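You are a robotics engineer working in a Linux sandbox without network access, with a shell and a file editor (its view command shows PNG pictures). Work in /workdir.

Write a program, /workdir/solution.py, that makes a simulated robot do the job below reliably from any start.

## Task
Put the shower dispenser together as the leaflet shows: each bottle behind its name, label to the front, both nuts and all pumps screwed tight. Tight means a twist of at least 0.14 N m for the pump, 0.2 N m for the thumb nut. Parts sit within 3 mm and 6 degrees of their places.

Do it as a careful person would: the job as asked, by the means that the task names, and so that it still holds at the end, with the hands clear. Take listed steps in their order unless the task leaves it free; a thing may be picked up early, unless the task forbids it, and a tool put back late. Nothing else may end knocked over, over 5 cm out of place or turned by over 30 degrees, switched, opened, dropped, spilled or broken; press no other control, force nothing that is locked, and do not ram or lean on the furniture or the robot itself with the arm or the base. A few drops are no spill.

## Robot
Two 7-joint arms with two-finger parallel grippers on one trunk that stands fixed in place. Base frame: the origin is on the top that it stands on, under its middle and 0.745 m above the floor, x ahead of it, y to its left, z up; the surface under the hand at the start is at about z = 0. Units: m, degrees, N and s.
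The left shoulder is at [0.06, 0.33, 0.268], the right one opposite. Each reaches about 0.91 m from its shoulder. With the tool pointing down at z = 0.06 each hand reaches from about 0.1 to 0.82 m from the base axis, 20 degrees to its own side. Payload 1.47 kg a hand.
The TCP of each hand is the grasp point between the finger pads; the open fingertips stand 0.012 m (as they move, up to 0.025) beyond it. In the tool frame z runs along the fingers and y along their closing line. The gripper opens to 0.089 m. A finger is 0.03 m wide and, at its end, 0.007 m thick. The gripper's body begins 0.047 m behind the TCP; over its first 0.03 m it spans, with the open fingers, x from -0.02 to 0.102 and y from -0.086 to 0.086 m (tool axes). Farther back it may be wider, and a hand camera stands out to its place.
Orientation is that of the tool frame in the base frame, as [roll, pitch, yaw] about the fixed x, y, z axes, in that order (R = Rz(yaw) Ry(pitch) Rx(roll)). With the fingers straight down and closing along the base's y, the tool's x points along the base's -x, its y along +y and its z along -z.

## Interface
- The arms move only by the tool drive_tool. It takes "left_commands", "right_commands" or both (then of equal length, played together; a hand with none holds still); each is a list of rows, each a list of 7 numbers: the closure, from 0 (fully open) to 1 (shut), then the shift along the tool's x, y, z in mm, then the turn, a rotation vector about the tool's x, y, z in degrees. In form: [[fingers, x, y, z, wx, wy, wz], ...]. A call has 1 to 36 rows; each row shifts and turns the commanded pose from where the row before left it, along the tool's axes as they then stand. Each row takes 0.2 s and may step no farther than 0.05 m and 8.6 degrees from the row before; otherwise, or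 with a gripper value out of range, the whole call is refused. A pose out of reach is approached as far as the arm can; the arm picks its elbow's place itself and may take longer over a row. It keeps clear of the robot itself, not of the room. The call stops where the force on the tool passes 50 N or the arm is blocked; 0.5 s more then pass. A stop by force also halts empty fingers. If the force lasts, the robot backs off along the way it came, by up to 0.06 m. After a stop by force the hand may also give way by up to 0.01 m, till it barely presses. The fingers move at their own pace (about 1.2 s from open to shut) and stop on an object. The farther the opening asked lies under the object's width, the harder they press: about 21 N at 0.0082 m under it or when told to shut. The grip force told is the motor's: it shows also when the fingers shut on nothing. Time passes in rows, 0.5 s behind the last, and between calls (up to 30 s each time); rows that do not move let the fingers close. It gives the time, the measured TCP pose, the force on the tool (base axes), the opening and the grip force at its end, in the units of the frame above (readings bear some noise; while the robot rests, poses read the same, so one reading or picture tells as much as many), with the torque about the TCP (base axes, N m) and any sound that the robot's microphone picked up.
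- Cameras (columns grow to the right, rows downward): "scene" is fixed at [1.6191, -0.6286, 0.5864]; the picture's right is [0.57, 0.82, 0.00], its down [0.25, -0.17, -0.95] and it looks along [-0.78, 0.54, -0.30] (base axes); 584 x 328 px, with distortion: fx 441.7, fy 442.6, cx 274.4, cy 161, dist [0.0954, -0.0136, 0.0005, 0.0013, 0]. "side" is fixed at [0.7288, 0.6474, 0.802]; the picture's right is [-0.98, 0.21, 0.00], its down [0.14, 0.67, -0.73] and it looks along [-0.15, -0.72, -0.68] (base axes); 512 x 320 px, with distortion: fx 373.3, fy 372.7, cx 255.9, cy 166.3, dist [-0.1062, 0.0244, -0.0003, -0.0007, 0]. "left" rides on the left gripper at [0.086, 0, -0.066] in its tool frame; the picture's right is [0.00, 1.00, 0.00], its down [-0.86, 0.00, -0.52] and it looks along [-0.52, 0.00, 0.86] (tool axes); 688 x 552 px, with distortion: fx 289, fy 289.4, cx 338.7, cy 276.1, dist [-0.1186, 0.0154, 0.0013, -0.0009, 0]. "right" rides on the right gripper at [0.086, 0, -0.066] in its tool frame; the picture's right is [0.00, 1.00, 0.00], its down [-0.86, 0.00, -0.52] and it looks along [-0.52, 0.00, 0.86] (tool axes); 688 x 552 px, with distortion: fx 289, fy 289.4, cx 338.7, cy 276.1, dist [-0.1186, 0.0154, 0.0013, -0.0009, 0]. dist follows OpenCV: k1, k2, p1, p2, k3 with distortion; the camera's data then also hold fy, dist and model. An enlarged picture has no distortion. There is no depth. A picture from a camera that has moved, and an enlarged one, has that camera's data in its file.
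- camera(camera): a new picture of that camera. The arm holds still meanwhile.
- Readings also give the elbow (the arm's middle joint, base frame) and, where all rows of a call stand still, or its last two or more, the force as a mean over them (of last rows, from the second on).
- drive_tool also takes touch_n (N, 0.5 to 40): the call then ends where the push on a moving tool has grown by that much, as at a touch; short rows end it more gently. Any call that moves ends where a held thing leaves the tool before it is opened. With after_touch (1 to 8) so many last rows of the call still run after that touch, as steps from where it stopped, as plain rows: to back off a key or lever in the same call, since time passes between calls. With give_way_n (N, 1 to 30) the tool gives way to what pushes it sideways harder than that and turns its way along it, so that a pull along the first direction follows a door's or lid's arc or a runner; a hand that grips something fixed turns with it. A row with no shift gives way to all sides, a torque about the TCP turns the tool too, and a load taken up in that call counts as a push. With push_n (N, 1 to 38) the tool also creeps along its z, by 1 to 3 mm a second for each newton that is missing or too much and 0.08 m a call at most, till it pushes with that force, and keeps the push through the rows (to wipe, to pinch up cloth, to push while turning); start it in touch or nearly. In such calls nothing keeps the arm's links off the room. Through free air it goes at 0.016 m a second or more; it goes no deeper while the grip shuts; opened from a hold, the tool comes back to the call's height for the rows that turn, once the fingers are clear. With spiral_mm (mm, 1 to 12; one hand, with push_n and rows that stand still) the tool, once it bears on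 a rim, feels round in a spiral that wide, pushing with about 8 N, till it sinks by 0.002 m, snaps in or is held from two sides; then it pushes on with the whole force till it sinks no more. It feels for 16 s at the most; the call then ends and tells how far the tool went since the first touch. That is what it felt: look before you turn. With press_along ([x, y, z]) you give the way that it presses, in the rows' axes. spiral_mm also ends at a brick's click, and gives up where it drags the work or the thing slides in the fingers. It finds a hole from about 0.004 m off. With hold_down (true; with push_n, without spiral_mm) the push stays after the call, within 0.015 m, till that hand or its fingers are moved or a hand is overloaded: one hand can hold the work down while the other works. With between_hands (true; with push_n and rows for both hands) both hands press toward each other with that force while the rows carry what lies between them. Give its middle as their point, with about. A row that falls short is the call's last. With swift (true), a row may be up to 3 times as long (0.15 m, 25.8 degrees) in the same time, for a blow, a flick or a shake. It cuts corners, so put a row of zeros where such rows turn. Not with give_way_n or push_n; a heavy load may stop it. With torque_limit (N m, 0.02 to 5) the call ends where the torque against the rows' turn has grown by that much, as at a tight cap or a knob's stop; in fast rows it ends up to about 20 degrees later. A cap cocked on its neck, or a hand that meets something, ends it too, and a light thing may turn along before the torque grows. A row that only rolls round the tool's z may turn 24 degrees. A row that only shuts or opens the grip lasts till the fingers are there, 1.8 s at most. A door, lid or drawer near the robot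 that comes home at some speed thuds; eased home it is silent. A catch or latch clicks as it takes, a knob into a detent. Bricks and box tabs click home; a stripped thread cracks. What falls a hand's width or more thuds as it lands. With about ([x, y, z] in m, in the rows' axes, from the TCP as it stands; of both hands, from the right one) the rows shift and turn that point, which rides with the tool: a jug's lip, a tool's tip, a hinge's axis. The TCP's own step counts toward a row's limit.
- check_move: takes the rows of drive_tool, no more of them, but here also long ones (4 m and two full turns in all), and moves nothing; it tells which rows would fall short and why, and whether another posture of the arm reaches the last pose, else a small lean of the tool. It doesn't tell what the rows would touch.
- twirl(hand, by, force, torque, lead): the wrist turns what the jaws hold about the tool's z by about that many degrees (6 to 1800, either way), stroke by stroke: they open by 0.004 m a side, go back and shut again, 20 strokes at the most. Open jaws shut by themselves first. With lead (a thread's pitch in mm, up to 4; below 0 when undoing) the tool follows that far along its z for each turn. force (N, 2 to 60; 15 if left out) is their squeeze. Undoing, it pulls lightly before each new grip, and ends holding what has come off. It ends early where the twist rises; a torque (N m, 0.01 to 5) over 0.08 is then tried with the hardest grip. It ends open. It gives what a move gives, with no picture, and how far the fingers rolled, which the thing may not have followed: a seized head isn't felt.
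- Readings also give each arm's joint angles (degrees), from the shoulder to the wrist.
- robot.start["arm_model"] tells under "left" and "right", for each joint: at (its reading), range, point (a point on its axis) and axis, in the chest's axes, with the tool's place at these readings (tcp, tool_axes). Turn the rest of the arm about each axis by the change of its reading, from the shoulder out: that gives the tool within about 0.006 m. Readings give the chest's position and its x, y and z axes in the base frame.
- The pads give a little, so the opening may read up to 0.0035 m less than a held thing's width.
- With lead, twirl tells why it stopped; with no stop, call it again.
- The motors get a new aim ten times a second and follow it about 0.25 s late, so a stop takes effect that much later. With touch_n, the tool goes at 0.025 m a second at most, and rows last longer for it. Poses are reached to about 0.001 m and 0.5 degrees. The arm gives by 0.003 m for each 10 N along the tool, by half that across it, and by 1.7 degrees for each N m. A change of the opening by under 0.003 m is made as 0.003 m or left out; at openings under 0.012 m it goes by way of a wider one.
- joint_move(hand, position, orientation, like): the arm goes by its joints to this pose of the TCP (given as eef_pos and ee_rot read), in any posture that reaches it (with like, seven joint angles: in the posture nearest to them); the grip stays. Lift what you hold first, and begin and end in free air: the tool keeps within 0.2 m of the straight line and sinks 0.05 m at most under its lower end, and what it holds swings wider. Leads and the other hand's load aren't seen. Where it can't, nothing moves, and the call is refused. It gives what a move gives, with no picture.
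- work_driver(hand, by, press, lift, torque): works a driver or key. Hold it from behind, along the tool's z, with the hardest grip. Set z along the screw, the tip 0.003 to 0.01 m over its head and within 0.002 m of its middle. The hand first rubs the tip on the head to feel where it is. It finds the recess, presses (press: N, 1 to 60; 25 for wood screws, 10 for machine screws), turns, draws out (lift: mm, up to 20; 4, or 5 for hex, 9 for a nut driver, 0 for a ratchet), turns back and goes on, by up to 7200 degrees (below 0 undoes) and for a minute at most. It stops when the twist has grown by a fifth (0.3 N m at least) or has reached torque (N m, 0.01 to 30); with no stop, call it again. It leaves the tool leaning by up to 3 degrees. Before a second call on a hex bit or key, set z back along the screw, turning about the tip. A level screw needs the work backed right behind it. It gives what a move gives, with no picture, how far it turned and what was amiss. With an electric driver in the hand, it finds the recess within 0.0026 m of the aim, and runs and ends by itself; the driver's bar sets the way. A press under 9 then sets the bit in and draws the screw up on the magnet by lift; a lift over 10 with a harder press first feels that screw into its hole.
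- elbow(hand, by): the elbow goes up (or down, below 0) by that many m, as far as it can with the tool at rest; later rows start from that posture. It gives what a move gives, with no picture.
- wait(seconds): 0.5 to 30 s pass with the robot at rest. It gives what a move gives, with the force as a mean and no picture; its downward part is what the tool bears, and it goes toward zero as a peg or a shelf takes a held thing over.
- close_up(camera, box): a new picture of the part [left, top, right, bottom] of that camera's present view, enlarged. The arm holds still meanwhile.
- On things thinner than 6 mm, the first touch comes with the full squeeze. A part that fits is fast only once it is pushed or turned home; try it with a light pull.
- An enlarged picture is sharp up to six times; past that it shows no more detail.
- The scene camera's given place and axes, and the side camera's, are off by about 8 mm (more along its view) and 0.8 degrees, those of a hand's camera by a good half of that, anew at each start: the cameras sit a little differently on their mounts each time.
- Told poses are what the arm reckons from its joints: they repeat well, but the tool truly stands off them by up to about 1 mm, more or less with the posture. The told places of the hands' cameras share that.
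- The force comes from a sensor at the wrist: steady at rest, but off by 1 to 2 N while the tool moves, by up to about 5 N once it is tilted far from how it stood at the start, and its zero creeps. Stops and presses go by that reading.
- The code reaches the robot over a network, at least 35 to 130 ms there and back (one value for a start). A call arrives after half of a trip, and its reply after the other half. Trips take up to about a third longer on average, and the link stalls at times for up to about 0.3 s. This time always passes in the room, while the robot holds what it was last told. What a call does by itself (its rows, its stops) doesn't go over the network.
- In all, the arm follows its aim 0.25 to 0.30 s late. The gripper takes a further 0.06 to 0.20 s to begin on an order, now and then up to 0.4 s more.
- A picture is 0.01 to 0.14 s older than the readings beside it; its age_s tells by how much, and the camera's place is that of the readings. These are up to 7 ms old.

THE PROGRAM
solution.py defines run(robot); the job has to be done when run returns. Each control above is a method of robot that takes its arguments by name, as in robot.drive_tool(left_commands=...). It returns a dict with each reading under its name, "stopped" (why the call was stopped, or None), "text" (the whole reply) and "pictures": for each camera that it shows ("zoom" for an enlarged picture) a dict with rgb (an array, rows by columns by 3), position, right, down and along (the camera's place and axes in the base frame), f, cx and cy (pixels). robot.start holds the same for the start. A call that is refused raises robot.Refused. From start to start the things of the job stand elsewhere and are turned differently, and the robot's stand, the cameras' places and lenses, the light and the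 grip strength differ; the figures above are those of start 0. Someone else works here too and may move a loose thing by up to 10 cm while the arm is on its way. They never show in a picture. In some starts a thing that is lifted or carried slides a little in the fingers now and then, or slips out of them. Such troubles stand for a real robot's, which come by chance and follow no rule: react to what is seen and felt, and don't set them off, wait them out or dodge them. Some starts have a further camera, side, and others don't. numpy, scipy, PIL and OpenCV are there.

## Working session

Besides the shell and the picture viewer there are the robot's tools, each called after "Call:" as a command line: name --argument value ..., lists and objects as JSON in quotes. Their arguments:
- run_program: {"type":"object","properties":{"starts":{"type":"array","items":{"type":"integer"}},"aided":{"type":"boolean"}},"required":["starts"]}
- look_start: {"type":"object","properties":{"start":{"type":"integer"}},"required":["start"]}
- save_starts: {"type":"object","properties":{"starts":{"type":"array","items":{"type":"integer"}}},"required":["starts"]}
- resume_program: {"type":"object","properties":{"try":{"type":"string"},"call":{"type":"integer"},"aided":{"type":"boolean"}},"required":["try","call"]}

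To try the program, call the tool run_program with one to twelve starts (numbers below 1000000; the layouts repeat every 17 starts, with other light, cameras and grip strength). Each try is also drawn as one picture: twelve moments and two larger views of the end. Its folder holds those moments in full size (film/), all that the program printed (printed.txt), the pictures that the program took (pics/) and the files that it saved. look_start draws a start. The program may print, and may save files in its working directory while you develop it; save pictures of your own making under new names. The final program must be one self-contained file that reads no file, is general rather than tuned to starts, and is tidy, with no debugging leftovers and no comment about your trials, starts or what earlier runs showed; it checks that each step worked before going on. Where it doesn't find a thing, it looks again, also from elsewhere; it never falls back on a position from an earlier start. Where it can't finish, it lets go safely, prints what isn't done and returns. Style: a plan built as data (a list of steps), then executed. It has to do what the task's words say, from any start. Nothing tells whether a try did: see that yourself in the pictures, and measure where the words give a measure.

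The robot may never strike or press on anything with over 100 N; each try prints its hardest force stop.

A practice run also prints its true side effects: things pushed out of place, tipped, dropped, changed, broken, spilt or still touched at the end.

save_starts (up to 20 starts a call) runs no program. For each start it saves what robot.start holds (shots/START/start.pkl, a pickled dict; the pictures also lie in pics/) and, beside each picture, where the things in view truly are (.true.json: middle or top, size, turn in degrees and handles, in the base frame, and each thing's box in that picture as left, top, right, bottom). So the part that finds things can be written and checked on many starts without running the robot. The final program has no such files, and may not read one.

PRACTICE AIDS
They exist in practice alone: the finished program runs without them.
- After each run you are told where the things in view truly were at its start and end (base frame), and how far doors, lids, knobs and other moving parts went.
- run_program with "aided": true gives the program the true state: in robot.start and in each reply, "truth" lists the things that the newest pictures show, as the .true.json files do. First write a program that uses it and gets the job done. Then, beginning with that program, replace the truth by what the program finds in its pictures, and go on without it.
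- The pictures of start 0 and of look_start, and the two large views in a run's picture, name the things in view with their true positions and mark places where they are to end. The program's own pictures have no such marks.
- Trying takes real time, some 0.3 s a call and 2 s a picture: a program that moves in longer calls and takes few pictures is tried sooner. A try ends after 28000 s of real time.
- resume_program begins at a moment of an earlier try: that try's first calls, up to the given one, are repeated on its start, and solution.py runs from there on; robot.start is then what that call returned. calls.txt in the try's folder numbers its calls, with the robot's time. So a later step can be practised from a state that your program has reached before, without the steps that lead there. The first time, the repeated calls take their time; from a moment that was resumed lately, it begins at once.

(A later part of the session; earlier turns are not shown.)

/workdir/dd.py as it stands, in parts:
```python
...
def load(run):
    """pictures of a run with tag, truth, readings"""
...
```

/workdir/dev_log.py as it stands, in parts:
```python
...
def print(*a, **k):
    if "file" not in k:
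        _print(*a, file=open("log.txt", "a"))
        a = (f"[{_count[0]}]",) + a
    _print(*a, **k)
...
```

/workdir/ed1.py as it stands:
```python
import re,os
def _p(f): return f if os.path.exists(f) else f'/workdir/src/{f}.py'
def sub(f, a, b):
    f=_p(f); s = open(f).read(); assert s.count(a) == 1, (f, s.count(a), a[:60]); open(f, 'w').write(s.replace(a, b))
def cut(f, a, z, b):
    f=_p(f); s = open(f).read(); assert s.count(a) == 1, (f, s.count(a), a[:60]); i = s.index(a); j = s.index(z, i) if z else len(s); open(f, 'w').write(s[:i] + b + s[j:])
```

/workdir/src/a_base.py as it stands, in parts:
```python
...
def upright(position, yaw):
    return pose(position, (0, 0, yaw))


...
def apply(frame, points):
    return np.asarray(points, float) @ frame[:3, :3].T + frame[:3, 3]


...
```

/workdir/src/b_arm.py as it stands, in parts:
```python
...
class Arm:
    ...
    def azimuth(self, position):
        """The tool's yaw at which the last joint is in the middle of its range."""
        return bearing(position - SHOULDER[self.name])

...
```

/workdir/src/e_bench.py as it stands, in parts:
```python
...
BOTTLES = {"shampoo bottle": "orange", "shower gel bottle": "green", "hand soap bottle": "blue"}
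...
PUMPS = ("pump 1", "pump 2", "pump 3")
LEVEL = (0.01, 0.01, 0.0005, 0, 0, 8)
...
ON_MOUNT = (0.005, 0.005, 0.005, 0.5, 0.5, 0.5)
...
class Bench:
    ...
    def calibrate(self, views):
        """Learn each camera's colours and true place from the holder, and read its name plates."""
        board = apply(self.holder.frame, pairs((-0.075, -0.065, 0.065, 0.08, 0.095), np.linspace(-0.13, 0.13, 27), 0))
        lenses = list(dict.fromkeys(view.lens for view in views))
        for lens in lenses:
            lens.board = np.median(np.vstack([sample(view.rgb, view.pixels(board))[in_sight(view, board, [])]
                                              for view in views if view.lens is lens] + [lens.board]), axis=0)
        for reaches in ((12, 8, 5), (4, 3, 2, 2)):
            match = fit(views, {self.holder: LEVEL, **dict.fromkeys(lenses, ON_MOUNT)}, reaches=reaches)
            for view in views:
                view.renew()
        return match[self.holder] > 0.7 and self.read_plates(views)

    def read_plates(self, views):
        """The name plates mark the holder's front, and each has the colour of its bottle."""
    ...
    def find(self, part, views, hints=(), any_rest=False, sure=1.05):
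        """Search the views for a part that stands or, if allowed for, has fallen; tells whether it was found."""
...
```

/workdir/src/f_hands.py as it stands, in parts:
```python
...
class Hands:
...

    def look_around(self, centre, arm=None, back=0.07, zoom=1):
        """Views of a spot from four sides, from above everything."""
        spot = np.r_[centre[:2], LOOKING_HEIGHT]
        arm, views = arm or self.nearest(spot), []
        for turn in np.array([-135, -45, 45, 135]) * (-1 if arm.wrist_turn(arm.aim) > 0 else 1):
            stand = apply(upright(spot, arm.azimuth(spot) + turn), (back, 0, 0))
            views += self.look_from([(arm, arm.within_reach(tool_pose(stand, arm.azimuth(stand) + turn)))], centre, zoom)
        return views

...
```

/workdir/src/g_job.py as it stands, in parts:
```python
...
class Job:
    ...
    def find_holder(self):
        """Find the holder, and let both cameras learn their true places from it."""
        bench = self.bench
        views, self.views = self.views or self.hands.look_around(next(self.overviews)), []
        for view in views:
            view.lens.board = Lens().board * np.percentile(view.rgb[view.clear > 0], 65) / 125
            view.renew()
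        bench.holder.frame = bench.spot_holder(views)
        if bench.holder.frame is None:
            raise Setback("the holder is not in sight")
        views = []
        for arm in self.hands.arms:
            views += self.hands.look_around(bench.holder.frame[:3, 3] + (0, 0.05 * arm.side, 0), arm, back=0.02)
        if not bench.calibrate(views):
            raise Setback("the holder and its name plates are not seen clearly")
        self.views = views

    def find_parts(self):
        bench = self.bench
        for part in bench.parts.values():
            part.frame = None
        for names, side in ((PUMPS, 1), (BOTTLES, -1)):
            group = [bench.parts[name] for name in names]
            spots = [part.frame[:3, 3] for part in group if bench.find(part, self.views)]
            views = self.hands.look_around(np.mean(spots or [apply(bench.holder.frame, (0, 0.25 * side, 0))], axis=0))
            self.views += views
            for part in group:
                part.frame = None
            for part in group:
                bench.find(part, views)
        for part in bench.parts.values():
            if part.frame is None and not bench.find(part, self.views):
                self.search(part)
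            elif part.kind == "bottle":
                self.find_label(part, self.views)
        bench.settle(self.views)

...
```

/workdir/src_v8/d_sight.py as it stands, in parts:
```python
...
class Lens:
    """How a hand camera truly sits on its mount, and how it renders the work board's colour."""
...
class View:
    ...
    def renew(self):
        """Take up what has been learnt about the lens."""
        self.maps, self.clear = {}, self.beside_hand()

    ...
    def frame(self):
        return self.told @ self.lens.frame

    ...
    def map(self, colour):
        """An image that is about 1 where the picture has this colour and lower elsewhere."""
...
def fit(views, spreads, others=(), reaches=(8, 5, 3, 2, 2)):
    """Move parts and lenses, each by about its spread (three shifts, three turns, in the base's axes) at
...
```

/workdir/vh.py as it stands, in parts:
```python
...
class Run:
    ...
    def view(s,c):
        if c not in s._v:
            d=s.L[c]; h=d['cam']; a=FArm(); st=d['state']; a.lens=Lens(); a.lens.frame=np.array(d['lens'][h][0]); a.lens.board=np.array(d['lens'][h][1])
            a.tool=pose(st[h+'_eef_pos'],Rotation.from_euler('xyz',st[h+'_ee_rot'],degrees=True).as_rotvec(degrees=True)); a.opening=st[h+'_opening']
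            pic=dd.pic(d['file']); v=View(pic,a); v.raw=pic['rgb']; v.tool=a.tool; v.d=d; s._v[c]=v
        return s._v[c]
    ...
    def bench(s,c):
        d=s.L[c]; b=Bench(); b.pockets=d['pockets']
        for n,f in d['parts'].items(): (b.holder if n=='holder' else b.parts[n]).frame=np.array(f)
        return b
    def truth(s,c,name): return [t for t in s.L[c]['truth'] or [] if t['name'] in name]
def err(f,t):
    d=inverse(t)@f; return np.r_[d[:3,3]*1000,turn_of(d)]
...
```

Call:
run_program --starts '[102,103,104,107,108,109,115,116]' --aided true

```text
start 102: the program ran to its end; ended at 675 s after 411 calls; force stops 0; side effects: sd soap on the floor; picture: runs/045_start102/film.png
truly, at the start (base frame, m): shampoo bottle middle [0.56, -0.288, 0.075], turned 96.0 degrees; shower gel bottle middle [0.47, -0.23, 0.075], turned 82.0 degrees; hand soap bottle middle [0.642, -0.324, 0.075], turned 167.0 degrees; locking bar middle [0.655, -0.03, 0.024], turned 90.0 degrees; pump middle [0.635, 0.247, 0.091], turned -180.0 degrees; pump middle [0.56, 0.247, 0.091], turned -180.0 degrees; pump middle [0.485, 0.247, 0.091], turned -180.0 degrees; thumb nut middle [0.65, 0.16, 0.017], turned 90.0 degrees; thumb nut middle [0.57, 0.16, 0.017], turned 90.0 degrees; dispenser holder middle [0.515, -0.03, 0.077], turned 90.0 degrees; shower dispenser leaflet middle [0.235, 0.001, 0.133], turned 105.0 degrees; beige work board middle [0.56, -0.03, 0.061], turned 90.0 degrees; red t-shirt middle [0.54, 0.786, 0.028], its own corners (two of the hem, then the upper outer ends) [[0.603, 0.768, 0.002], [0.574, 0.855, 0.002], [0.544, 0.882, 0.001], [0.584, 0.704, 0.001]], the middle of its top edge [0.44, 0.807, 0.002], 20% lying open
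truly, at the end (base frame, m): shampoo bottle middle [0.514, -0.1, 0.087], turned 90.0 degrees; shower gel bottle middle [0.514, -0.03, 0.087], turned 90.0 degrees; hand soap bottle middle [0.962, -0.202, -0.714], turned 171.0 degrees; locking bar middle [0.655, -0.03, 0.024], turned 90.0 degrees; pump middle [0.635, 0.247, 0.091], turned -180.0 degrees; pump middle [0.56, 0.247, 0.091], turned -180.0 degrees; pump middle [0.485, 0.247, 0.091], turned -180.0 degrees; thumb nut middle [0.65, 0.16, 0.017], turned 90.0 degrees; thumb nut middle [0.57, 0.16, 0.017], turned 90.0 degrees
[62] NOTE heard: thud
[64] STAGED FALL of shower gel bottle [0.479, -0.187, 0.304]
[64] stand the shower gel bottle behind its name: the right hand did not arrive (the held thing left the tool)
[163] NOTE heard: thud
[164] STAGED FALL of hand soap bottle [0.643, -0.323, 0.291]
[164] stand the hand soap bottle behind its name: the right hand did not arrive (the held thing left the tool)
[202] stand the hand soap bottle behind its name: the hand soap bottle is not to be found
[244] stand the hand soap bottle behind its name: the hand soap bottle is not to be found
[285] stand the hand soap bottle behind its name: the hand soap bottle is not to be found
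[327] stand the hand soap bottle behind its name: the hand soap bottle is not to be found
[368] stand the hand soap bottle behind its name: the hand soap bottle is not to be found
[409] stand the hand soap bottle behind its name: the hand soap bottle is not to be found
[409] GAVE UP stand the hand soap bottle behind its name
[411] Not done: stand the hand soap bottle behind its name; lay the locking bar over the necks; set thumb nut 1 on its thread; set thumb nut 2 on its thread; clear the hands
[411] real time 1025 cpu 105 turned []

start 103: the program ran to its end; ended at 394 s after 193 calls; force stops 0; side effects: none; picture: runs/045_start103/film.png
truly, at the start (base frame, m): shampoo bottle middle [0.56, -0.188, 0.075], turned 96.0 degrees; shower gel bottle middle [0.47, -0.13, 0.075], turned 82.0 degrees; hand soap bottle middle [0.65, -0.246, 0.075], turned 94.0 degrees; locking bar middle [0.655, 0.07, 0.024], turned 90.0 degrees; pump middle [0.635, 0.347, 0.091], turned -180.0 degrees; pump middle [0.56, 0.347, 0.091], turned -180.0 degrees; pump middle [0.485, 0.347, 0.091], turned -180.0 degrees; thumb nut middle [0.631, 0.269, 0.017], turned -164.0 degrees; thumb nut middle [0.553, 0.275, 0.017], turned -91.0 degrees; dispenser holder middle [0.515, 0.07, 0.077], turned 90.0 degrees; shower dispenser leaflet middle [0.271, 0.178, 0.133], turned 98.0 degrees; beige work board middle [0.56, 0.07, 0.061], turned 90.0 degrees
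truly, at the end (base frame, m): shampoo bottle middle [0.515, 0.001, 0.087], turned 90.0 degrees; shower gel bottle middle [0.321, -0.175, 0.025], turned 120.0 degrees; hand soap bottle middle [0.65, -0.246, 0.075], turned 94.0 degrees; locking bar middle [0.655, 0.07, 0.024], turned 90.0 degrees; pump middle [0.635, 0.347, 0.091], turned 180.0 degrees; pump middle [0.56, 0.347, 0.091], turned 180.0 degrees; pump middle [0.485, 0.347, 0.091], turned 180.0 degrees; thumb nut middle [0.631, 0.269, 0.017], turned -165.0 degrees; thumb nut middle [0.553, 0.275, 0.017], turned -91.0 degrees; shower dispenser leaflet middle [0.271, 0.178, 0.133], turned 98.0 degrees
[53] NOTE heard: thud
[55] STAGED FALL of shampoo bottle [0.538, -0.092, 0.303]
[55] stand the shampoo bottle behind its name: the right hand did not arrive (the held thing left the tool)
[124] STAGED FALL of shower gel bottle [0.47, -0.129, 0.304]
[124] stand the shower gel bottle behind its name: the right hand did not arrive (the held thing left the tool)
[142] stand the shower gel bottle behind its name: no hand can get the shower gel bottle to its place
[151] stand the shower gel bottle behind its name: no hand can get the shower gel bottle to its place
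[159] stand the shower gel bottle behind its name: no hand can get the shower gel bottle to its place
[167] stand the shower gel bottle behind its name: no hand can get the shower gel bottle to its place
[183] stand the shower gel bottle behind its name: no hand can get the shower gel bottle to its place
[191] stand the shower gel bottle behind its name: no hand can get the shower gel bottle to its place
[191] GAVE UP stand the shower gel bottle behind its name
[193] Not done: stand the shower gel bottle behind its name; stand the hand soap bottle behind its name; lay the locking bar over the necks; set thumb nut 1 on its thread; set thumb nut 2 on its thread; clear the hands
[193] real time 671 cpu 116 turned []

start 104: the program ran to its end; ended at 777 s after 430 calls; force stops 0; side effects: none; picture: runs/045_start104/film.png
truly, at the start (base frame, m): shampoo bottle middle [0.576, -0.176, 0.075], turned 31.0 degrees; shower gel bottle middle [0.47, -0.13, 0.075], turned 82.0 degrees; hand soap bottle middle [0.666, -0.239, 0.075], turned -76.0 degrees; locking bar middle [0.655, 0.07, 0.024], turned 90.0 degrees; pump middle [0.635, 0.347, 0.091], turned -180.0 degrees; pump middle [0.56, 0.347, 0.091], turned -180.0 degrees; pump middle [0.485, 0.347, 0.091], turned -180.0 degrees; thumb nut middle [0.65, 0.26, 0.017], turned 90.0 degrees; thumb nut middle [0.578, 0.267, 0.017], turned 37.0 degrees; shower dispenser leaflet middle [0.233, 0.099, 0.133], turned 89.0 degrees; dispenser holder middle [0.515, 0.07, 0.077], turned 90.0 degrees; beige work board middle [0.56, 0.07, 0.061], turned 90.0 degrees
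truly, at the end (base frame, m): shampoo bottle middle [0.514, 0.001, 0.087], turned 90.0 degrees; shower gel bottle middle [0.514, 0.07, 0.087], turned 90.0 degrees; hand soap bottle middle [0.514, 0.14, 0.087], turned 89.0 degrees; locking bar middle [0.514, 0.07, 0.129], turned 90.0 degrees; pump middle [0.635, 0.348, 0.091], turned -180.0 degrees; pump middle [0.56, 0.347, 0.091], turned -180.0 degrees; pump middle [0.485, 0.347, 0.091], turned -180.0 degrees; thumb nut middle [0.515, -0.052, 0.146], turned 114.0 degrees; thumb nut middle [0.515, 0.192, 0.146], turned 52.0 degrees; shower dispenser leaflet middle [0.233, 0.099, 0.133], turned 89.0 degrees
[51] NOTE heard: thud
[53] STAGED FALL of shampoo bottle [0.554, -0.113, 0.305]
[53] stand the shampoo bottle behind its name: the right hand did not arrive (the held thing left the tool)
[163] STAGED FALL of shower gel bottle [0.469, -0.13, 0.291]
[163] stand the shower gel bottle behind its name: the right hand did not arrive (the held thing left the tool)
[341] STAGED FALL of thumb nut 1 [0.653, 0.26, 0.068]
[341] set thumb nut 1 on its thread: the left hand did not arrive (the held thing left the tool)
[390] STAGED FALL of thumb nut 2 [0.577, 0.265, 0.069]
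[390] set thumb nut 2 on its thread: the left hand did not arrive (the held thing left the tool)
[430] The dispenser is put together.
[430] real time 1203 cpu 139 turned []

start 107: the program ran to its end; ended at 561 s after 317 calls; force stops 0; side effects: none; picture: runs/045_start107/film.png
truly, at the start (base frame, m): shampoo bottle middle [0.574, -0.177, 0.075], turned 158.0 degrees; shower gel bottle middle [0.47, -0.13, 0.075], turned 82.0 degrees; hand soap bottle middle [0.658, -0.232, 0.075], turned 104.0 degrees; locking bar middle [0.655, 0.07, 0.024], turned 90.0 degrees; pump middle [0.635, 0.347, 0.091], turned -180.0 degrees; pump middle [0.56, 0.347, 0.091], turned -180.0 degrees; pump middle [0.485, 0.347, 0.091], turned -180.0 degrees; thumb nut middle [0.65, 0.26, 0.017], turned 90.0 degrees; thumb nut middle [0.57, 0.26, 0.017], turned 90.0 degrees; shower dispenser leaflet middle [0.261, 0.136, 0.133], turned 94.0 degrees; dispenser holder middle [0.515, 0.07, 0.077], turned 90.0 degrees; beige work board middle [0.56, 0.07, 0.061], turned 90.0 degrees
truly, at the end (base frame, m): shampoo bottle middle [0.514, 0.0, 0.087], turned 90.0 degrees; shower gel bottle middle [0.514, 0.07, 0.087], turned 90.0 degrees; hand soap bottle middle [0.514, 0.14, 0.087], turned 90.0 degrees; locking bar middle [0.516, 0.07, 0.129], turned 90.0 degrees; pump middle [0.635, 0.347, 0.091], turned 180.0 degrees; pump middle [0.56, 0.347, 0.091], turned 180.0 degrees; pump middle [0.485, 0.347, 0.091], turned 180.0 degrees; thumb nut middle [0.515, -0.052, 0.146], turned 111.0 degrees; thumb nut middle [0.515, 0.192, 0.146], turned 161.0 degrees; shower dispenser leaflet middle [0.261, 0.136, 0.133], turned 94.0 degrees
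[53] NOTE heard: thud
[55] STAGED FALL of shampoo bottle [0.574, -0.176, 0.305]
[55] stand the shampoo bottle behind its name: the right hand did not arrive (the held thing left the tool)
[100] NOTE heard: thud | stopped in row 9 (right hand): the held thing left the tool; the commanded pose is now the measured one
[100] stand the hand soap bottle behind its name: the right hand did not arrive (stopped in row 9 (right hand): the held thing left the tool; the commanded pose is now the measured one)
[155] NOTE heard: thud | stopped in row 12 (right hand): the held thing left the tool; the commanded pose is now the measured one
[155] stand the hand soap bottle behind its name: the right hand did not arrive (stopped in row 12 (right hand): the held thing left the tool; the commanded pose is now the measured one)
[232] STAGED FALL of thumb nut 1 [0.651, 0.258, 0.069]
[232] set thumb nut 1 on its thread: the left hand did not arrive (the held thing left the tool)
[280] STAGED FALL of thumb nut 2 [0.574, 0.256, 0.07]
[280] set thumb nut 2 on its thread: the left hand did not arrive (the held thing left the tool)
[317] The dispenser is put together.
[317] real time 886 cpu 87 turned []

start 108: the program ran to its end; ended at 907 s after 442 calls; force stops 0; side effects: none; picture: runs/045_start108/film.png
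truly, at the start (base frame, m): shampoo bottle middle [0.263, -0.175, 0.075], turned 51.0 degrees; shower gel bottle middle [0.221, -0.064, 0.075], turned 56.0 degrees; hand soap bottle middle [0.286, -0.28, 0.075], turned 49.0 degrees; locking bar middle [0.513, -0.06, 0.024], turned 45.0 degrees; pump middle [0.695, 0.15, 0.091], turned 135.0 degrees; pump middle [0.642, 0.203, 0.091], turned 135.0 degrees; pump middle [0.588, 0.256, 0.091], turned 135.0 degrees; thumb nut middle [0.644, 0.093, 0.017], turned 11.0 degrees; thumb nut middle [0.587, 0.134, 0.017], turned 45.0 degrees; shower dispenser leaflet middle [0.269, 0.297, 0.133], turned 67.0 degrees; dispenser holder middle [0.414, 0.039, 0.077], turned 45.0 degrees; beige work board middle [0.445, 0.007, 0.061], turned 45.0 degrees
truly, at the end (base frame, m): shampoo bottle middle [0.363, -0.011, 0.087], turned 45.0 degrees; shower gel bottle middle [0.414, 0.039, 0.087], turned 45.0 degrees; hand soap bottle middle [0.463, 0.089, 0.087], turned 45.0 degrees; locking bar middle [0.413, 0.039, 0.129], turned 45.0 degrees; pump middle [0.695, 0.15, 0.091], turned 135.0 degrees; pump middle [0.642, 0.203, 0.091], turned 135.0 degrees; pump middle [0.589, 0.256, 0.091], turned 135.0 degrees; thumb nut middle [0.5, 0.125, 0.146], turned 92.0 degrees; thumb nut middle [0.327, -0.047, 0.146], turned 127.0 degrees; shower dispenser leaflet middle [0.269, 0.297, 0.133], turned 67.0 degrees
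[55] STAGED FALL of shampoo bottle [0.358, -0.023, 0.29]
[55] stand the shampoo bottle behind its name: the right hand did not arrive (the held thing left the tool)
[127] NOTE heard: thud
[129] STAGED FALL of shower gel bottle [0.222, -0.065, 0.305]
[129] stand the shower gel bottle behind its name: the left hand did not arrive (the held thing left the tool)
[169] stand the shower gel bottle behind its name: the left hand did not arrive (out of reach)
[182] stand the shower gel bottle behind its name: joint_move was refused: it found no way there; nothing moved
[214] stand the shower gel bottle behind its name: the shower gel bottle is not where it was seen
[300] NOTE heard: thud
[302] STAGED FALL of hand soap bottle [0.292, -0.268, 0.306]
[302] stand the hand soap bottle behind its name: the right hand did not arrive (the held thing left the tool)
[402] STAGED FALL of thumb nut 2 [0.644, 0.091, 0.068]
[402] set thumb nut 2 on its thread: the left hand did not arrive (the held thing left the tool)
[442] The dispenser is put together.
[442] real time 1412 cpu 164 turned []

start 109: the program ran to its end; ended at 1339 s after 672 calls; force stops 0; side effects: none; picture: runs/045_start109/film.png
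truly, at the start (base frame, m): shampoo bottle middle [0.56, -0.238, 0.075], turned 96.0 degrees; shower gel bottle middle [0.47, -0.18, 0.075], turned 82.0 degrees; hand soap bottle middle [0.635, -0.255, 0.075], turned 107.0 degrees; locking bar middle [0.655, 0.02, 0.024], turned 90.0 degrees; pump middle [0.635, 0.297, 0.091], turned -180.0 degrees; pump middle [0.56, 0.297, 0.091], turned -180.0 degrees; pump middle [0.485, 0.297, 0.091], turned -180.0 degrees; thumb nut middle [0.65, 0.21, 0.017], turned 90.0 degrees; thumb nut middle [0.57, 0.21, 0.017], turned 90.0 degrees; shower dispenser leaflet middle [0.204, 0.009, 0.133], turned 92.0 degrees; dispenser holder middle [0.515, 0.02, 0.077], turned 90.0 degrees; beige work board middle [0.56, 0.02, 0.061], turned 90.0 degrees
truly, at the end (base frame, m): shampoo bottle middle [0.56, -0.238, 0.075], turned 96.0 degrees; shower gel bottle middle [0.47, -0.18, 0.075], turned 82.0 degrees; hand soap bottle middle [0.635, -0.255, 0.075], turned 107.0 degrees; locking bar middle [0.655, 0.02, 0.024], turned 90.0 degrees; pump middle [0.635, 0.297, 0.091], turned -180.0 degrees; pump middle [0.56, 0.297, 0.091], turned -180.0 degrees; pump middle [0.485, 0.297, 0.091], turned -180.0 degrees; thumb nut middle [0.65, 0.21, 0.017], turned 90.0 degrees; thumb nut middle [0.57, 0.21, 0.017], turned 90.0 degrees
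[101] find the parts: the pump 2 is not to be found
[210] find the parts: the thumb nut 1 is not to be found
[318] find the parts: the thumb nut 1 is not to be found
[426] find the parts: the thumb nut 1 is not to be found
[534] find the parts: the thumb nut 1 is not to be found
[642] find the parts: the thumb nut 1 is not to be found
[669] find the parts: the label of the shampoo bottle is not to be found
[670] GAVE UP find the parts
[672] Not done: find the parts; stand the shampoo bottle behind its name; stand the shower gel bottle behind its name; stand the hand soap bottle behind its name; lay the locking bar over the necks; set thumb nut 1 on its thread; set thumb nut 2 on its thread; clear the hands
[672] real time 2112 cpu 656 turned []

start 115: the program ran to its end; ended at 348 s after 170 calls; force stops 0; side effects: none; picture: runs/045_start115/film.png
truly, at the start (base frame, m): shampoo bottle middle [0.56, -0.288, 0.075], turned 96.0 degrees; shower gel bottle middle [0.47, -0.23, 0.075], turned 82.0 degrees; hand soap bottle middle [0.645, -0.315, 0.075], turned -92.0 degrees; locking bar middle [0.655, -0.03, 0.024], turned 90.0 degrees; pump middle [0.635, 0.247, 0.091], turned -180.0 degrees; pump middle [0.56, 0.247, 0.091], turned -180.0 degrees; pump middle [0.485, 0.247, 0.091], turned -180.0 degrees; thumb nut middle [0.658, 0.16, 0.017], turned 86.0 degrees; thumb nut middle [0.57, 0.16, 0.017], turned 90.0 degrees; shower dispenser leaflet middle [0.238, 0.081, 0.133], turned 83.0 degrees; dispenser holder middle [0.515, -0.03, 0.077], turned 90.0 degrees; beige work board middle [0.56, -0.03, 0.061], turned 90.0 degrees
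truly, at the end (base frame, m): shampoo bottle middle [0.514, -0.099, 0.087], turned 90.0 degrees; shower gel bottle middle [0.514, -0.03, 0.087], turned 90.0 degrees; hand soap bottle middle [0.514, 0.041, 0.087], turned 91.0 degrees; locking bar middle [0.514, -0.03, 0.129], turned 90.0 degrees; pump middle [0.635, 0.247, 0.091], turned 180.0 degrees; pump middle [0.56, 0.247, 0.091], turned 180.0 degrees; pump middle [0.485, 0.247, 0.091], turned 180.0 degrees; thumb nut middle [0.515, -0.152, 0.146], turned -5.0 degrees; thumb nut middle [0.515, 0.092, 0.146], turned 152.0 degrees; shower dispenser leaflet middle [0.238, 0.081, 0.133], turned 83.0 degrees
[132] STAGED FALL of thumb nut 2 [0.583, 0.157, 0.072]
[132] set thumb nut 2 on its thread: the left hand did not arrive (the held thing left the tool)
[170] The dispenser is put together.
[170] real time 664 cpu 53 turned []

start 116: the program ran to its end; ended at 282 s after 143 calls; force stops 0; side effects: none; picture: runs/045_start116/film.png
truly, at the start (base frame, m): shampoo bottle middle [0.56, -0.288, 0.075], turned 96.0 degrees; shower gel bottle middle [0.47, -0.23, 0.075], turned 82.0 degrees; hand soap bottle middle [0.65, -0.346, 0.075], turned 94.0 degrees; locking bar middle [0.655, -0.03, 0.024], turned 90.0 degrees; pump middle [0.635, 0.247, 0.091], turned -180.0 degrees; pump middle [0.56, 0.247, 0.091], turned -180.0 degrees; pump middle [0.485, 0.247, 0.091], turned -180.0 degrees; thumb nut middle [0.65, 0.16, 0.017], turned 90.0 degrees; thumb nut middle [0.569, 0.142, 0.017], turned 69.0 degrees; shower dispenser leaflet middle [0.226, 0.042, 0.133], turned 95.0 degrees; dispenser holder middle [0.515, -0.03, 0.077], turned 90.0 degrees; beige work board middle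 [0.56, -0.03, 0.061], turned 90.0 degrees
truly, at the end (base frame, m): shampoo bottle middle [0.514, -0.101, 0.087], turned 90.0 degrees; shower gel bottle middle [0.382, -0.175, 0.03], turned -180.0 degrees; hand soap bottle middle [0.65, -0.346, 0.075], turned 94.0 degrees; locking bar middle [0.655, -0.03, 0.024], turned 90.0 degrees; pump middle [0.635, 0.247, 0.091], turned -180.0 degrees; pump middle [0.56, 0.247, 0.091], turned -180.0 degrees; pump middle [0.485, 0.247, 0.091], turned -180.0 degrees; thumb nut middle [0.65, 0.16, 0.017], turned 90.0 degrees; thumb nut middle [0.569, 0.142, 0.017], turned 69.0 degrees; shower dispenser leaflet middle [0.225, 0.043, 0.133], turned 94.0 degrees
[64] NOTE heard: thud
[66] STAGED FALL of shower gel bottle [0.505, -0.073, 0.303]
[66] stand the shower gel bottle behind its name: the right hand did not arrive (the held thing left the tool)
[84] stand the shower gel bottle behind its name: no hand can get the shower gel bottle to its place
[100] stand the shower gel bottle behind its name: no hand can get the shower gel bottle to its place
[117] stand the shower gel bottle behind its name: no hand can get the shower gel bottle to its place
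[125] stand the shower gel bottle behind its name: no hand can get the shower gel bottle to its place
[133] stand the shower gel bottle behind its name: no hand can get the shower gel bottle to its place
[141] stand the shower gel bottle behind its name: no hand can get the shower gel bottle to its place
[141] GAVE UP stand the shower gel bottle behind its name
[143] Not done: stand the shower gel bottle behind its name; stand the hand soap bottle behind its name; lay the locking bar over the necks; set thumb nut 1 on its thread; set thumb nut 2 on its thread; clear the hands
[143] real time 510 cpu 98 turned []
```

```bash
cd /workdir && ./build.sh >/dev/null; grep "#" runs/045_start109/log.txt | head -24 | cut -c1-130; cat > t67.py <<'EOF'
from vh import *
R=Run('045_start109'); cs=list(R.L)[:16]; print(cs, [(h,np.round(R.L[cs[10]]['lens'][h][1]),err(np.array(R.L[cs[10]]['lens'][h][0]),np.eye(4))) for h in ('left','right')])
ims=[cv2.resize(R.view(c).raw[:,:,::-1],None,fx=.7,fy=.7,interpolation=cv2.INTER_AREA) for c in (cs[1],cs[5],cs[6],cs[9])]
cv2.imwrite('v/a.png',np.vstack([np.hstack(ims[:2]),np.hstack(ims[2:])]))
EOF
python3 t67.py; sed -n 98,215p src/d_sight.py
```

```text
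  # STEP find the holder
  # calibrate holder True {'holder': 0.94} [-1.1, -0.7, -0.0, -0.0, -0.0, -178.3]
  # STEP find the parts
  # find pump 1 True {'pump 1': 0.88} ('at', [-30.0, 271.1, 112.3, -0.0, 0.0, 90.8])
  # find pump 2 True {'pump 2': 0.93} ('at', [45.4, 271.2, 111.8, -0.0, 0.0, 90.1])
  # find pump 3 True {'pump 3': 0.89} ('at', [120.9, 270.4, 112.5, -0.0, 0.0, 89.3])
  # find pump 1 False {'pump 1': 0.48} None
  # find pump 2 False {'pump 2': 0.48} None
  # find pump 3 False {'pump 3': 0.48} None
  # find shampoo bottle True {'shampoo bottle': 0.23} ('at', [45.4, -259.4, -1.2, -0.0, -0.0, -83.7])
  # find shower gel bottle True {'shower gel bottle': 0.27} ('at', [-45.2, -201.3, -1.5, -0.0, 0.0, -7.8])
  # find hand soap bottle True {'hand soap bottle': 0.82} ('at', [120.7, -276.6, -1.9, -0.0, -0.0, -72.6])
  # find shampoo bottle False {'shampoo bottle': 0.4} None
  # find shower gel bottle True {'shower gel bottle': 0.29} ('at', [-51.5, -203.5, -2.1, -0.0, -0.0, -8.8])
  # find hand soap bottle False {'hand soap bottle': 0.25} None
  # find shampoo bottle True {'shampoo bottle': 0.62} ('at', [45.3, -259.5, -1.3, -0.0, 0.0, 6.0])
  # find hand soap bottle True {'hand soap bottle': 0.64} ('at', [120.5, -276.7, -2.0, -0.0, -0.0, -73.6])
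  # find locking bar True {'locking bar': 0.34} ('at', [140.3, -0.1, 12.1, 0.0, -0.0, -0.0])
  # find thumb nut 1 True {'thumb nut 1': 0.57} ('at', [135.6, 190.5, -0.0, -0.0, -0.0, -7.5])
  # find thumb nut 2 True {'thumb nut 2': 0.57} ('at', [55.3, 190.6, -0.0, -0.0, -0.0, -13.8])
  # find pump 1 True {'pump 1': 0.55} ('at', [-29.9, 270.9, 112.5, -0.0, 0.0, 90.8])
  # find pump 2 False {'pump 2': 0.38} None
  # find pump 2 True {'pump 2': 0.37} ('at', [42.7, 269.2, 112.9, -0.0, 0.0, 89.0])
  # find pump 2 False {'pump 2': 0.23} None
[4, 6, 8, 10, 15, 17, 19, 21, 24, 26, 28, 30, 35, 37, 39, 41] [('left', array([143., 123.,  97.]), array([-2.2,  2.2, -6.2,  0. ,  1.2, -1.6])), ('right', array([128., 109.,  83.]), array([-2.1, -1.3,  5.7, -0.4,  0.9, -2.1]))]
HUES = {"orange": (0.63, 0.55), "green": (-0.56, 0.32), "blue": (-0.33, -0.58), "brass": (0.27, 0.72)}


@dataclass(eq=False)
class Part:
    name: str
    kind: str
    colour: str
    frame: np.ndarray = None
    last_seen: np.ndarray = None
    home: np.ndarray = None
    screwed: float = 0.0


class Lens:
    """How a hand camera truly sits on its mount, and how it renders the work board's colour."""

    def __init__(self):
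        self.frame = np.eye(4)
        self.board = np.array([133.0, 120.0, 100.0])


class View:
    """One picture of a hand camera."""

    def __init__(self, picture, arm):
        self.rgb, self.lens = cv2.GaussianBlur(picture["rgb"].astype(np.float32), (0, 0), 0.7), arm.lens
        axes = Rotation.from_matrix(np.array([picture["right"], picture["down"], picture["along"]]).T)
        self.told = pose(picture["position"], axes.as_rotvec(degrees=True))
        self.focal = np.array([picture["f"], picture.get("fy", picture["f"])])
        self.centre = np.array([picture["cx"], picture["cy"]])
        self.distortion = picture.get("dist", [0] * 5)
        self.hand = [apply(arm.tool, piece) for piece in hand_pieces(arm.opening)]
        self.maps, self.clear = {}, self.beside_hand()

    def renew(self):
        """Take up what has been learnt about the lens."""
        self.maps, self.clear = {}, self.beside_hand()

    @property
    def frame(self):
        return self.told @ self.lens.frame

    def project(self, local):
        """Pixels of points in the camera's frame; those beside or behind it land far outside."""
        depth = np.maximum(local[..., 2], np.hypot(local[..., 0], local[..., 1]) / 2.2 + 1e-9)
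        x, y = local[..., 0] / depth, local[..., 1] / depth
        k1, k2, p1, p2, k3 = self.distortion
        r = x * x + y * y
        gain = 1 + r * (k1 + r * (k2 + r * k3))
        bent = [x * gain + 2 * p1 * x * y + p2 * (r + 2 * x * x), y * gain + p1 * (r + 2 * y * y) + 2 * p2 * x * y]
        return np.where(depth[..., None] > local[..., 2:], -1000, np.stack(bent, -1) * self.focal + self.centre)

    def pixels(self, points):
        return self.project(apply(inverse(self.frame), points))

    def beside_hand(self):
        """An image that is 1 where the hand does not hide the scene."""
        clear = np.zeros(self.rgb.shape[:2], np.float32)
        clear[3:-3, 3:-3] = 1
        for piece in self.hand:
            pixels = self.pixels(piece)
            pixels = pixels[pixels[:, 0] > -1000]
            if len(pixels) > 2:
                cv2.fillConvexPoly(clear, cv2.convexHull(pixels.astype(np.int32)), 0)
        return cv2.erode(clear, np.ones((5, 5)))

    def map(self, colour):
        """An image that is about 1 where the picture has this colour and lower elsewhere."""
        if colour not in self.maps:
            red, green, blue = cv2.split(self.rgb / self.lens.board.astype(np.float32))
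            level = (red + green + blue) / 3 + 0.05
            warm, yellow = (red - green) / level, (green - blue) / level
            if colour in HUES:
                image = 1 - np.hypot(warm - HUES[colour][0], yellow - HUES[colour][1]) / 0.6
            elif colour == "black":
                image = 1.35 * (1 - np.minimum(level, 1.5)) - 1.5 * np.maximum(np.hypot(warm, yellow + 0.07) - 0.15, 0)
            elif colour == "steel":
                image = 0.3 + 0.5 * level - 4 * np.minimum(np.hypot(warm + 0.06, yellow + 0.16), 0.3)
            elif colour == "pale":
                image = 1 - np.hypot(warm + 0.03, yellow + 0.08) / 0.6 + 0.7 * np.minimum(level - 1, 0)
            else:
                image = -np.log(level + 0.2)
            self.maps[colour] = image.astype(np.float32)
        return self.maps[colour]


def sample(image, pixels):
    """Values of an image at any array of pixels; 0 outside it."""
    flat = np.ascontiguousarray(pixels, np.float32).reshape(-1, 2)
    grid = np.resize(flat, (len(flat) // 1000 + 1, 1000, 2)) if len(flat) else np.zeros((1, 1, 2), np.float32)
    values = cv2.remap(image, grid, None, cv2.INTER_LINEAR).reshape(-1, *image.shape[2:])
    return values[:len(flat)].reshape(*pixels.shape[:-1], *image.shape[2:])


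def in_sight(view, points, others):
    """Which points are in the picture and hidden neither by the hand nor by other parts."""
    seen = sample(view.clear, view.pixels(points)) > 0.99
    for other in others:
        into = inverse(other.frame)
        seen[seen] = ~SHAPES[other.kind].blocks(apply(into, view.frame[:3, 3]), apply(into, points[seen]), 0.995)
    return seen


# ---------------------------------------------------------------- fitting shapes to pictures

def steepest(fall, steps, near, width):
    """For each row, the place and height of the best peak of fall that is close to near."""
    peaks = (fall[:, 1:-1] >= fall[:, :-2]) & (fall[:, 1:-1] > fall[:, 2:])
    best = np.argmax(fall[:, 1:-1] * peaks / (1 + ((steps[1:-1] - near) / width) ** 2), axis=1)
    before, peak, after = (fall[np.arange(len(best)), best + k] for k in range(3))
    place = steps[1 + best] + 0.25 * np.clip((after - before) / (2 * peak - before - after + 1e-6), -1, 1)
    return place, peak * peaks[np.arange(len(best)), best]


def find_edges(view, pixels, normals, colour, reach):
    """How far out along the normals the colour ends, and how sure that is."""
    def across(offsets):
```

View /workdir/v/a.png

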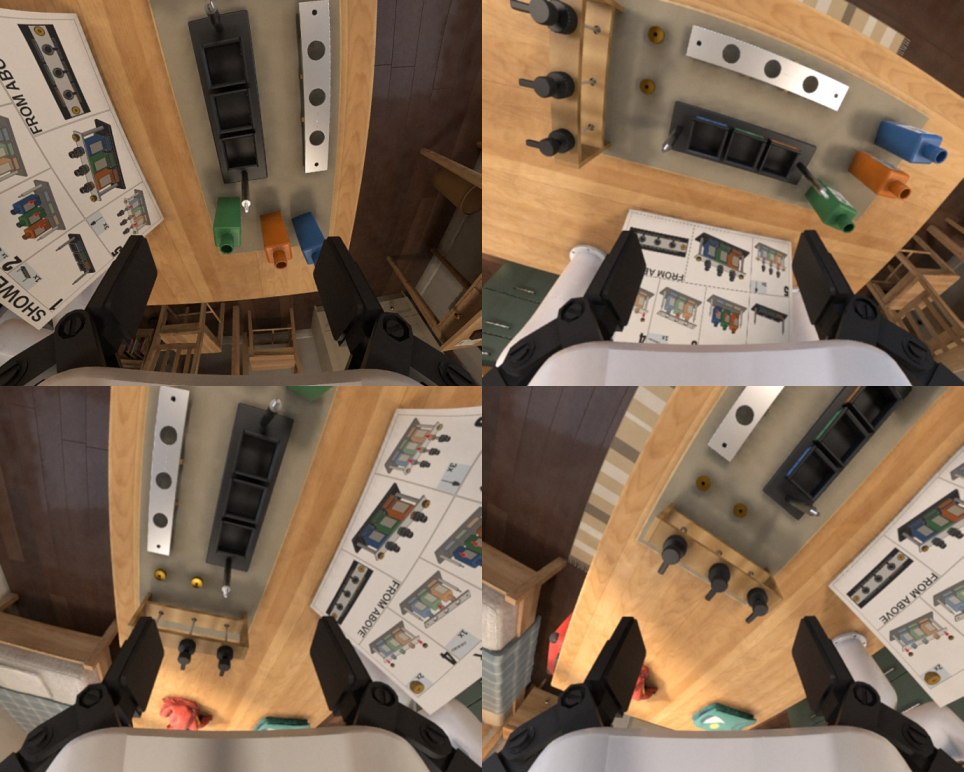

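```bash
cd /workdir && sed -n 215,356p src/d_sight.py; cat > t68.py <<'EOF'
from vh import *
import pickle
LE=pickle.load(open('/tmp/le.pkl','rb')); A=[];B=[]
for f in sorted(glob.glob('runs/0[2-9]*/truth.jsonl')):
    run=f.split('/')[1]
    if int(run[:3])<int(sys.argv[1]) or 'start' not in run: continue
    try: s=int(run.split('start')[1])%17
    except: continue
    L=[json.loads(l) for l in list(open(f))[:40]]
    a=next((d for d in L if d['pockets']),None); b=next((d for d in L if d['tag'].startswith('take')),None)
    if a: A.append((round(err(np.array(a['parts']['holder']),LE[s][0])[5],1),run[:3]+run[9:]))
    if b: B.append(err(np.array(b['parts']['holder']),LE[s][0]))
print('after calibrate',np.std([a for a,_ in A]),sorted(A,key=lambda a:-abs(a[0]))[:10],len(A)); B=np.array(B); print('after settle',B.std(0),np.abs(B).max(0))
EOF
python3 t68.py 25 | sed 's/np.float64//g'
```

```text
    def across(offsets):
        return pixels[:, None] + normals[:, None] * offsets[..., None]

    steps = np.arange(-reach - 1, reach + 1.1, 0.5)
    clear = sample(view.clear, across(steps)) > 0.99
    fall = sample(view.map(colour), across(steps - 1)) - sample(view.map(colour), across(steps + 1))
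    rough, contrast = steepest(fall * clear, steps, 0, reach)
    close = np.arange(-2, 2.1, 0.5)
    change = sample(view.rgb, across(rough[:, None] + close - 0.7)) - sample(view.rgb, across(rough[:, None] + close + 0.7))
    fine, sharp = steepest((change * change[:, 3:6].sum(axis=1, keepdims=True)).sum(axis=2), close, 0, 2)
    return rough + fine * (sharp > 0), np.clip(contrast / 0.2 - 0.25, 0, 1) * np.where(sharp > 0, 1, 0.3)


class Edges:
    """Points on the edges that a part should show in a view, and how far off the picture has them."""

    def __init__(self, view, part, others, reach):
        seen_from = inverse(view.frame) @ part.frame
        others = [other for other in others if other is not part]
        found = [np.zeros((0, 9))]
        for points, ways, colour in SHAPES[part.kind].edges(seen_from):
            keep = in_sight(view, apply(part.frame, points), others)
            points, ways = points[keep], ways[keep]
            pixels = view.project(apply(seen_from, points))
            normals = (view.project(apply(seen_from, points + 1e-4 * ways)) - pixels) @ [[0, 1], [-1, 0]]
            normals /= np.linalg.norm(normals, axis=1, keepdims=True) + 1e-12
            found.append(np.column_stack([points, pixels, normals,
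                                          *find_edges(view, pixels, normals, colour or part.colour, reach)]))
        found = np.vstack(found)
        self.points, self.pixels, self.normals = found[:, :3], found[:, 3:5], found[:, 5:7]
        self.miss, self.weight = found[:, 7], found[:, 8]
        local = apply(seen_from, self.points)
        slope = np.stack([((view.project(local + 1e-5 * axis) - self.pixels) * self.normals).sum(axis=1) / 1e-5
                          for axis in np.eye(3)], axis=1)
        own = slope @ seen_from[:3, :3]
        self.by_part = np.hstack([rate @ part.frame[:3, :3].T for rate in (own, np.radians(np.cross(self.points, own)))])
        self.by_lens = -np.c_[slope, np.radians(np.cross(local, slope))]


def poses(positions, turns):
    out = np.tile(np.eye(4), (len(turns), 1, 1))
    out[:, :3, :3], out[:, :3, 3] = Rotation.from_rotvec(turns, degrees=True).as_matrix(), positions
    return out


def at_each(frames, points):
    return points @ frames[:, :3, :3].swapaxes(1, 2) + frames[:, None, :3, 3]


def nudged(frame, changes):
    """The frame, shifted and turned on the spot by each of the changes."""
    return poses(frame[:3, 3] + changes[:, :3], changes[:, 3:]) @ pose(-frame[:3, 3]) @ frame


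def fit(views, spreads, others=(), reaches=(8, 5, 3, 2, 2)):
    """Move parts and lenses, each by about its spread (three shifts, three turns, in the base's axes) at
    most, until the parts' edges lie on those in the views. Gives for each part the share of its edges that do."""
    bodies = list(spreads)
    parts = [body for body in bodies if isinstance(body, Part)]
    starts, scale = [body.frame for body in bodies], np.concatenate([spreads[body] for body in bodies]) + 1e-9
    for reach in reaches:
        edges = {(view, part): Edges(view, part, others, reach) for view, part in product(views, parts)}
        slopes = np.vstack([np.hstack([edge.by_part * (body is part) + edge.by_lens * (body is view.lens)
                                       for body in bodies]) for (view, part), edge in edges.items()]) * scale
        miss, weight = (np.concatenate([getattr(edge, key) for edge in edges.values()]) for key in ("miss", "weight"))
        strayed = np.concatenate([np.r_[(body.frame - start)[:3, 3], turn_of(body.frame @ inverse(start))]
                                  for start, body in zip(starts, bodies)]) / scale * (scale > 1e-8)
        step = np.zeros(len(scale))
        for _ in range(6):
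            trust = 0.3 * weight / (1 + ((miss - slopes @ step) / (0.25 * reach)) ** 2)
            step = np.linalg.solve(slopes.T @ (slopes * trust[:, None]) + np.eye(len(scale)),
                                   slopes.T @ (trust * miss) - strayed)
        for body, change in zip(bodies, (step * scale).reshape(-1, 6)):
            body.frame = nudged(body.frame, change[None])[0]
    matched = {part: np.concatenate([edges[view, part].weight * (np.abs(edges[view, part].miss) < 1.3) for view in views])
               for part in parts}
    return {part: float(shares.sum() / (len(shares) + 3)) for part, shares in matched.items()}


# ---------------------------------------------------------------- searching

def pairs(xs, ys, z):
    return np.array([(x, y, z) for x, y in product(xs, ys)])


# For each kind: points inside it, which show its colour from every side, and points round it.
PROBES = {
    "holder": (pairs((-0.036, 0, 0.036), np.linspace(-0.13, 0.13, 7), 0.01),
               np.vstack([pairs((-0.065, 0.065), np.linspace(-0.13, 0.13, 5), 0),
                          pairs((-0.035, -0.02, 0.02, 0.035), (-0.16, 0.16), 0)])),
    "bottle": (np.vstack([block((-0.021, -0.021, 0.005), (0.021, 0.021, 0.1), 0.035), ring(0.009, 0.127, 8)]),
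               np.vstack([ring(0.046, 0.02, 8), ring(0.046, 0.09, 8), ring(0.024, 0.13, 8)])),
    "bar": (np.vstack([pairs((-0.018, 0.018), np.linspace(-0.13, 0.13, 8), 0.005),
                       pairs((0,), (-0.1, -0.035, 0.035, 0.1), 0.005)]),
            np.vstack([pairs((-0.032, 0.032), np.linspace(-0.13, 0.13, 5), 0.005),
                       pairs((-0.005, 0.005), (-0.148, *POCKET_YS, 0.148), 0.005)])),
    "nut": (np.vstack([ring(0.009, 0.007, 6), ring(0.009, 0.014, 6)]), ring(0.02, 0.01, 10)),
    "pump": (np.vstack([ring(0.013, 0.003, 6), ring(0.013, 0.013, 6), ring(0.008, 0.037, 6),
                        pairs(np.linspace(0.016, 0.03, 6), (0,), 0.035)]),
             np.vstack([ring(0.025, 0.008, 8), ring(0.02, 0.035, 8)[1:], ring(0.01, -0.012, 4)])),
}
HEARTS = {"holder": (0, 0, 0.01), "bottle": (0, 0, 0.06), "bar": (0, 0.035, 0.005), "nut": (0, 0, 0.009),
          "pump": (0, 0, 0.015)}


def coloured(views, colour, points, others=()):
    """For each point, the share of the views in which it lies on this colour."""
    hits, looks = 0, 0.4
    for view in views:
        pixels = view.pixels(points)
        seen = in_sight(view, points, others) if others else sample(view.clear, pixels)
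        hits, looks = hits + seen * np.clip(sample(view.map(colour), pixels) / 0.3 - 1.2, 0, 1), looks + seen
    return hits / looks


def likeness(views, part, frames, others=()):
    """For each pose, how well the part's colour fills its shape and no more than that."""
    scores = []
    for batch in np.array_split(frames, len(frames) // 5000 + 1):
        inside, outside = (coloured(views, part.colour, at_each(batch, probes), others) for probes in PROBES[part.kind])
        scores.append(inside.mean(axis=1) - 0.6 * outside.mean(axis=1))
    return np.concatenate(scores)


def candidates(views, part, spots, turns, spread, count):
    """The likeliest poses of a part that has its heart near one of the spots and about one of the turns."""
    centred = inverse(pose(HEARTS[part.kind]))
    shares = coloured(views, part.colour, spots)
    spots = spots[np.argsort(-shares)[:min(np.count_nonzero(shares > 0.3), 60000 // len(turns))]]
    frames = poses(np.repeat(spots, len(turns), axis=0), np.tile(turns, (len(spots), 1)))
    scores = likeness(views, part, frames @ centred) if len(frames) else np.zeros(0)
    chance, found = np.random.default_rng(0), []
    while len(found) < count and scores.max(initial=0) > 0.15:
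        best = frames[np.argmax(scores)]
        alike = np.einsum("nij,ij->n", frames[:, :3, :3], best[:3, :3]) > 2.2
        scores[(np.linalg.norm(frames[:, :3, 3] - best[:3, 3], axis=1) < 0.025) & alike] = 0
        for shrink in (1, 0.7, 0.5, 0.35, 0.25):
            changes = chance.normal(size=(150, 6)) * spread * shrink
            likeliest = np.argsort(-likeness(views, part, nudged(best, changes) @ centred))[:10]
            best = nudged(best, changes[likeliest].mean(axis=0, keepdims=True))[0]
        found.append(best @ centred)
    return found
after calibrate 0.44903524701433456 [((1.9), '045109'), ((-1.3), '045108'), ((1.0), '03632'), ((-0.9), '04260'), ((-0.8), '0268'), ((-0.8), '0288'), ((-0.8), '0338'), ((-0.8), '0358'), ((-0.8), '0448'), ((-0.7), '0298')] 98
after settle [0.6 0.5 0.3 0.  0.  0.1] [1.6 1.3 0.6 0.  0.  0.2]
```

```bash
cd /workdir && python3 - <<'EOF'
from ed1 import *
sub('e_bench','''        for reaches in ((12, 8, 5), (4, 3, 2, 2)):
            match = fit(views, {self.holder: LEVEL, **dict.fromkeys(lenses, ON_MOUNT)}, reaches=reaches)
            for view in views:
                view.renew()
        return match[self.holder] > 0.7 and self.read_plates(views)
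''','''        return self.align(views) > 0.7 and self.read_plates(views)

    def align(self, views):
        """Fit the holder and the lenses to the views together; gives the share of its edges that match."""
        lenses = dict.fromkeys((view.lens for view in views), ON_MOUNT)
        for reaches in ((12, 8, 5), (4, 3, 2, 2)):
            match = fit(views, {self.holder: LEVEL, **lenses}, reaches=reaches)
            for view in views:
                view.renew()
        return match[self.holder]
''')
sub('e_bench','''        lenses = list(dict.fromkeys(view.lens for view in views))
        for lens in lenses:
''','''        for lens in {view.lens for view in views}:
''')
sub('g_job','''            self.views += views
            for part in group:
''','''            self.views += views
            bench.align(self.views)
            for part in group:
''')
sub('g_job','''            views += self.hands.look_around(bench.holder.frame[:3, 3] + (0, 0.05 * arm.side, 0), arm, back=0.02)
''','''            centre = bench.holder.frame[:3, 3] + (0, 0.07 * arm.side, 0)
            views += self.hands.look_around(centre, arm, back=0.02, stagger=0.06)
''')
sub('f_hands','''    def look_around(self, centre, arm=None, back=0.07, zoom=1):
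        """Views of a spot from four sides, from above everything."""
''','''    def look_around(self, centre, arm=None, back=0.07, stagger=0.0, zoom=1):
        """Views of a spot from four sides, from above everything. Stands that are staggered
        to the left and right tell a turn of the lens from a turn of what it sees."""
''')
sub('f_hands','''            stand = apply(upright(spot, arm.azimuth(spot) + turn), (back, 0, 0))
''','''            stand = apply(upright(spot, arm.azimuth(spot) + turn), (back, 0, 0))
            stand[1] += stagger if turn % 180 < 90 else -stagger
''')
EOF
cat > t69.py <<'EOF'
from vh import *
import pickle
LE=pickle.load(open('/tmp/le.pkl','rb'))
for run in sys.argv[1:]:
    R=Run(run); cs=list(R.L)[:16]; B=R.bench(cs[8]); T=LE[int(run.split('start')[1])%17][0]
    lens={h:Lens() for h in('left','right')}
    for h in lens: lens[h].frame,lens[h].board=map(np.array,R.L[cs[8]]['lens'][h])
    V=[R.view(c) for c in cs]
    for v in V: v.lens=lens[v.d['cam']]; v.renew()
    for p in B.parts.values(): p.frame=None
    print(run,err(B.holder.frame,T),round(B.align(V[:12]),2),err(B.holder.frame,T),[B.find(B.parts[n],V[8:12]) for n in PUMPS],round(B.align(V),2),err(B.holder.frame,T),[B.find(B.parts[n],V[12:]) for n in BOTTLES])
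EOF
python3 t69.py 045_start109 045_start108 042_start60 | sed 's/np.//g' | tr -s ' '
```

```text
045_start109 [-0.4 0.2 -0.2 0. 0. 1.9] 0.82 [-0.1 0. -0.2 0. -0. 1.1] [True_, True_, True_] 0.8 [-0.2 -0.3 -0.2 0. -0. 0.5] [True_, True_, True_]
045_start108 [-0.1 -1.3 -0.3 0. 0. -1.3] 0.9 [-0.2 0.1 -0.3 0. 0. -0.3] [True_, True_, True_] 0.87 [ 0.2 -0.6 -0.2 -0. -0. 0. ] [True_, True_, True_]
042_start60 [ 0.3 -1.1 -0.2 -0. -0. -0.9] 0.9 [ 0.3 -1. -0.2 0. -0. -0.4] [True_, True_, True_] 0.87 [ 0.2 -0.7 -0.2 0. -0. -0.3] [True_, True_, True_]
```

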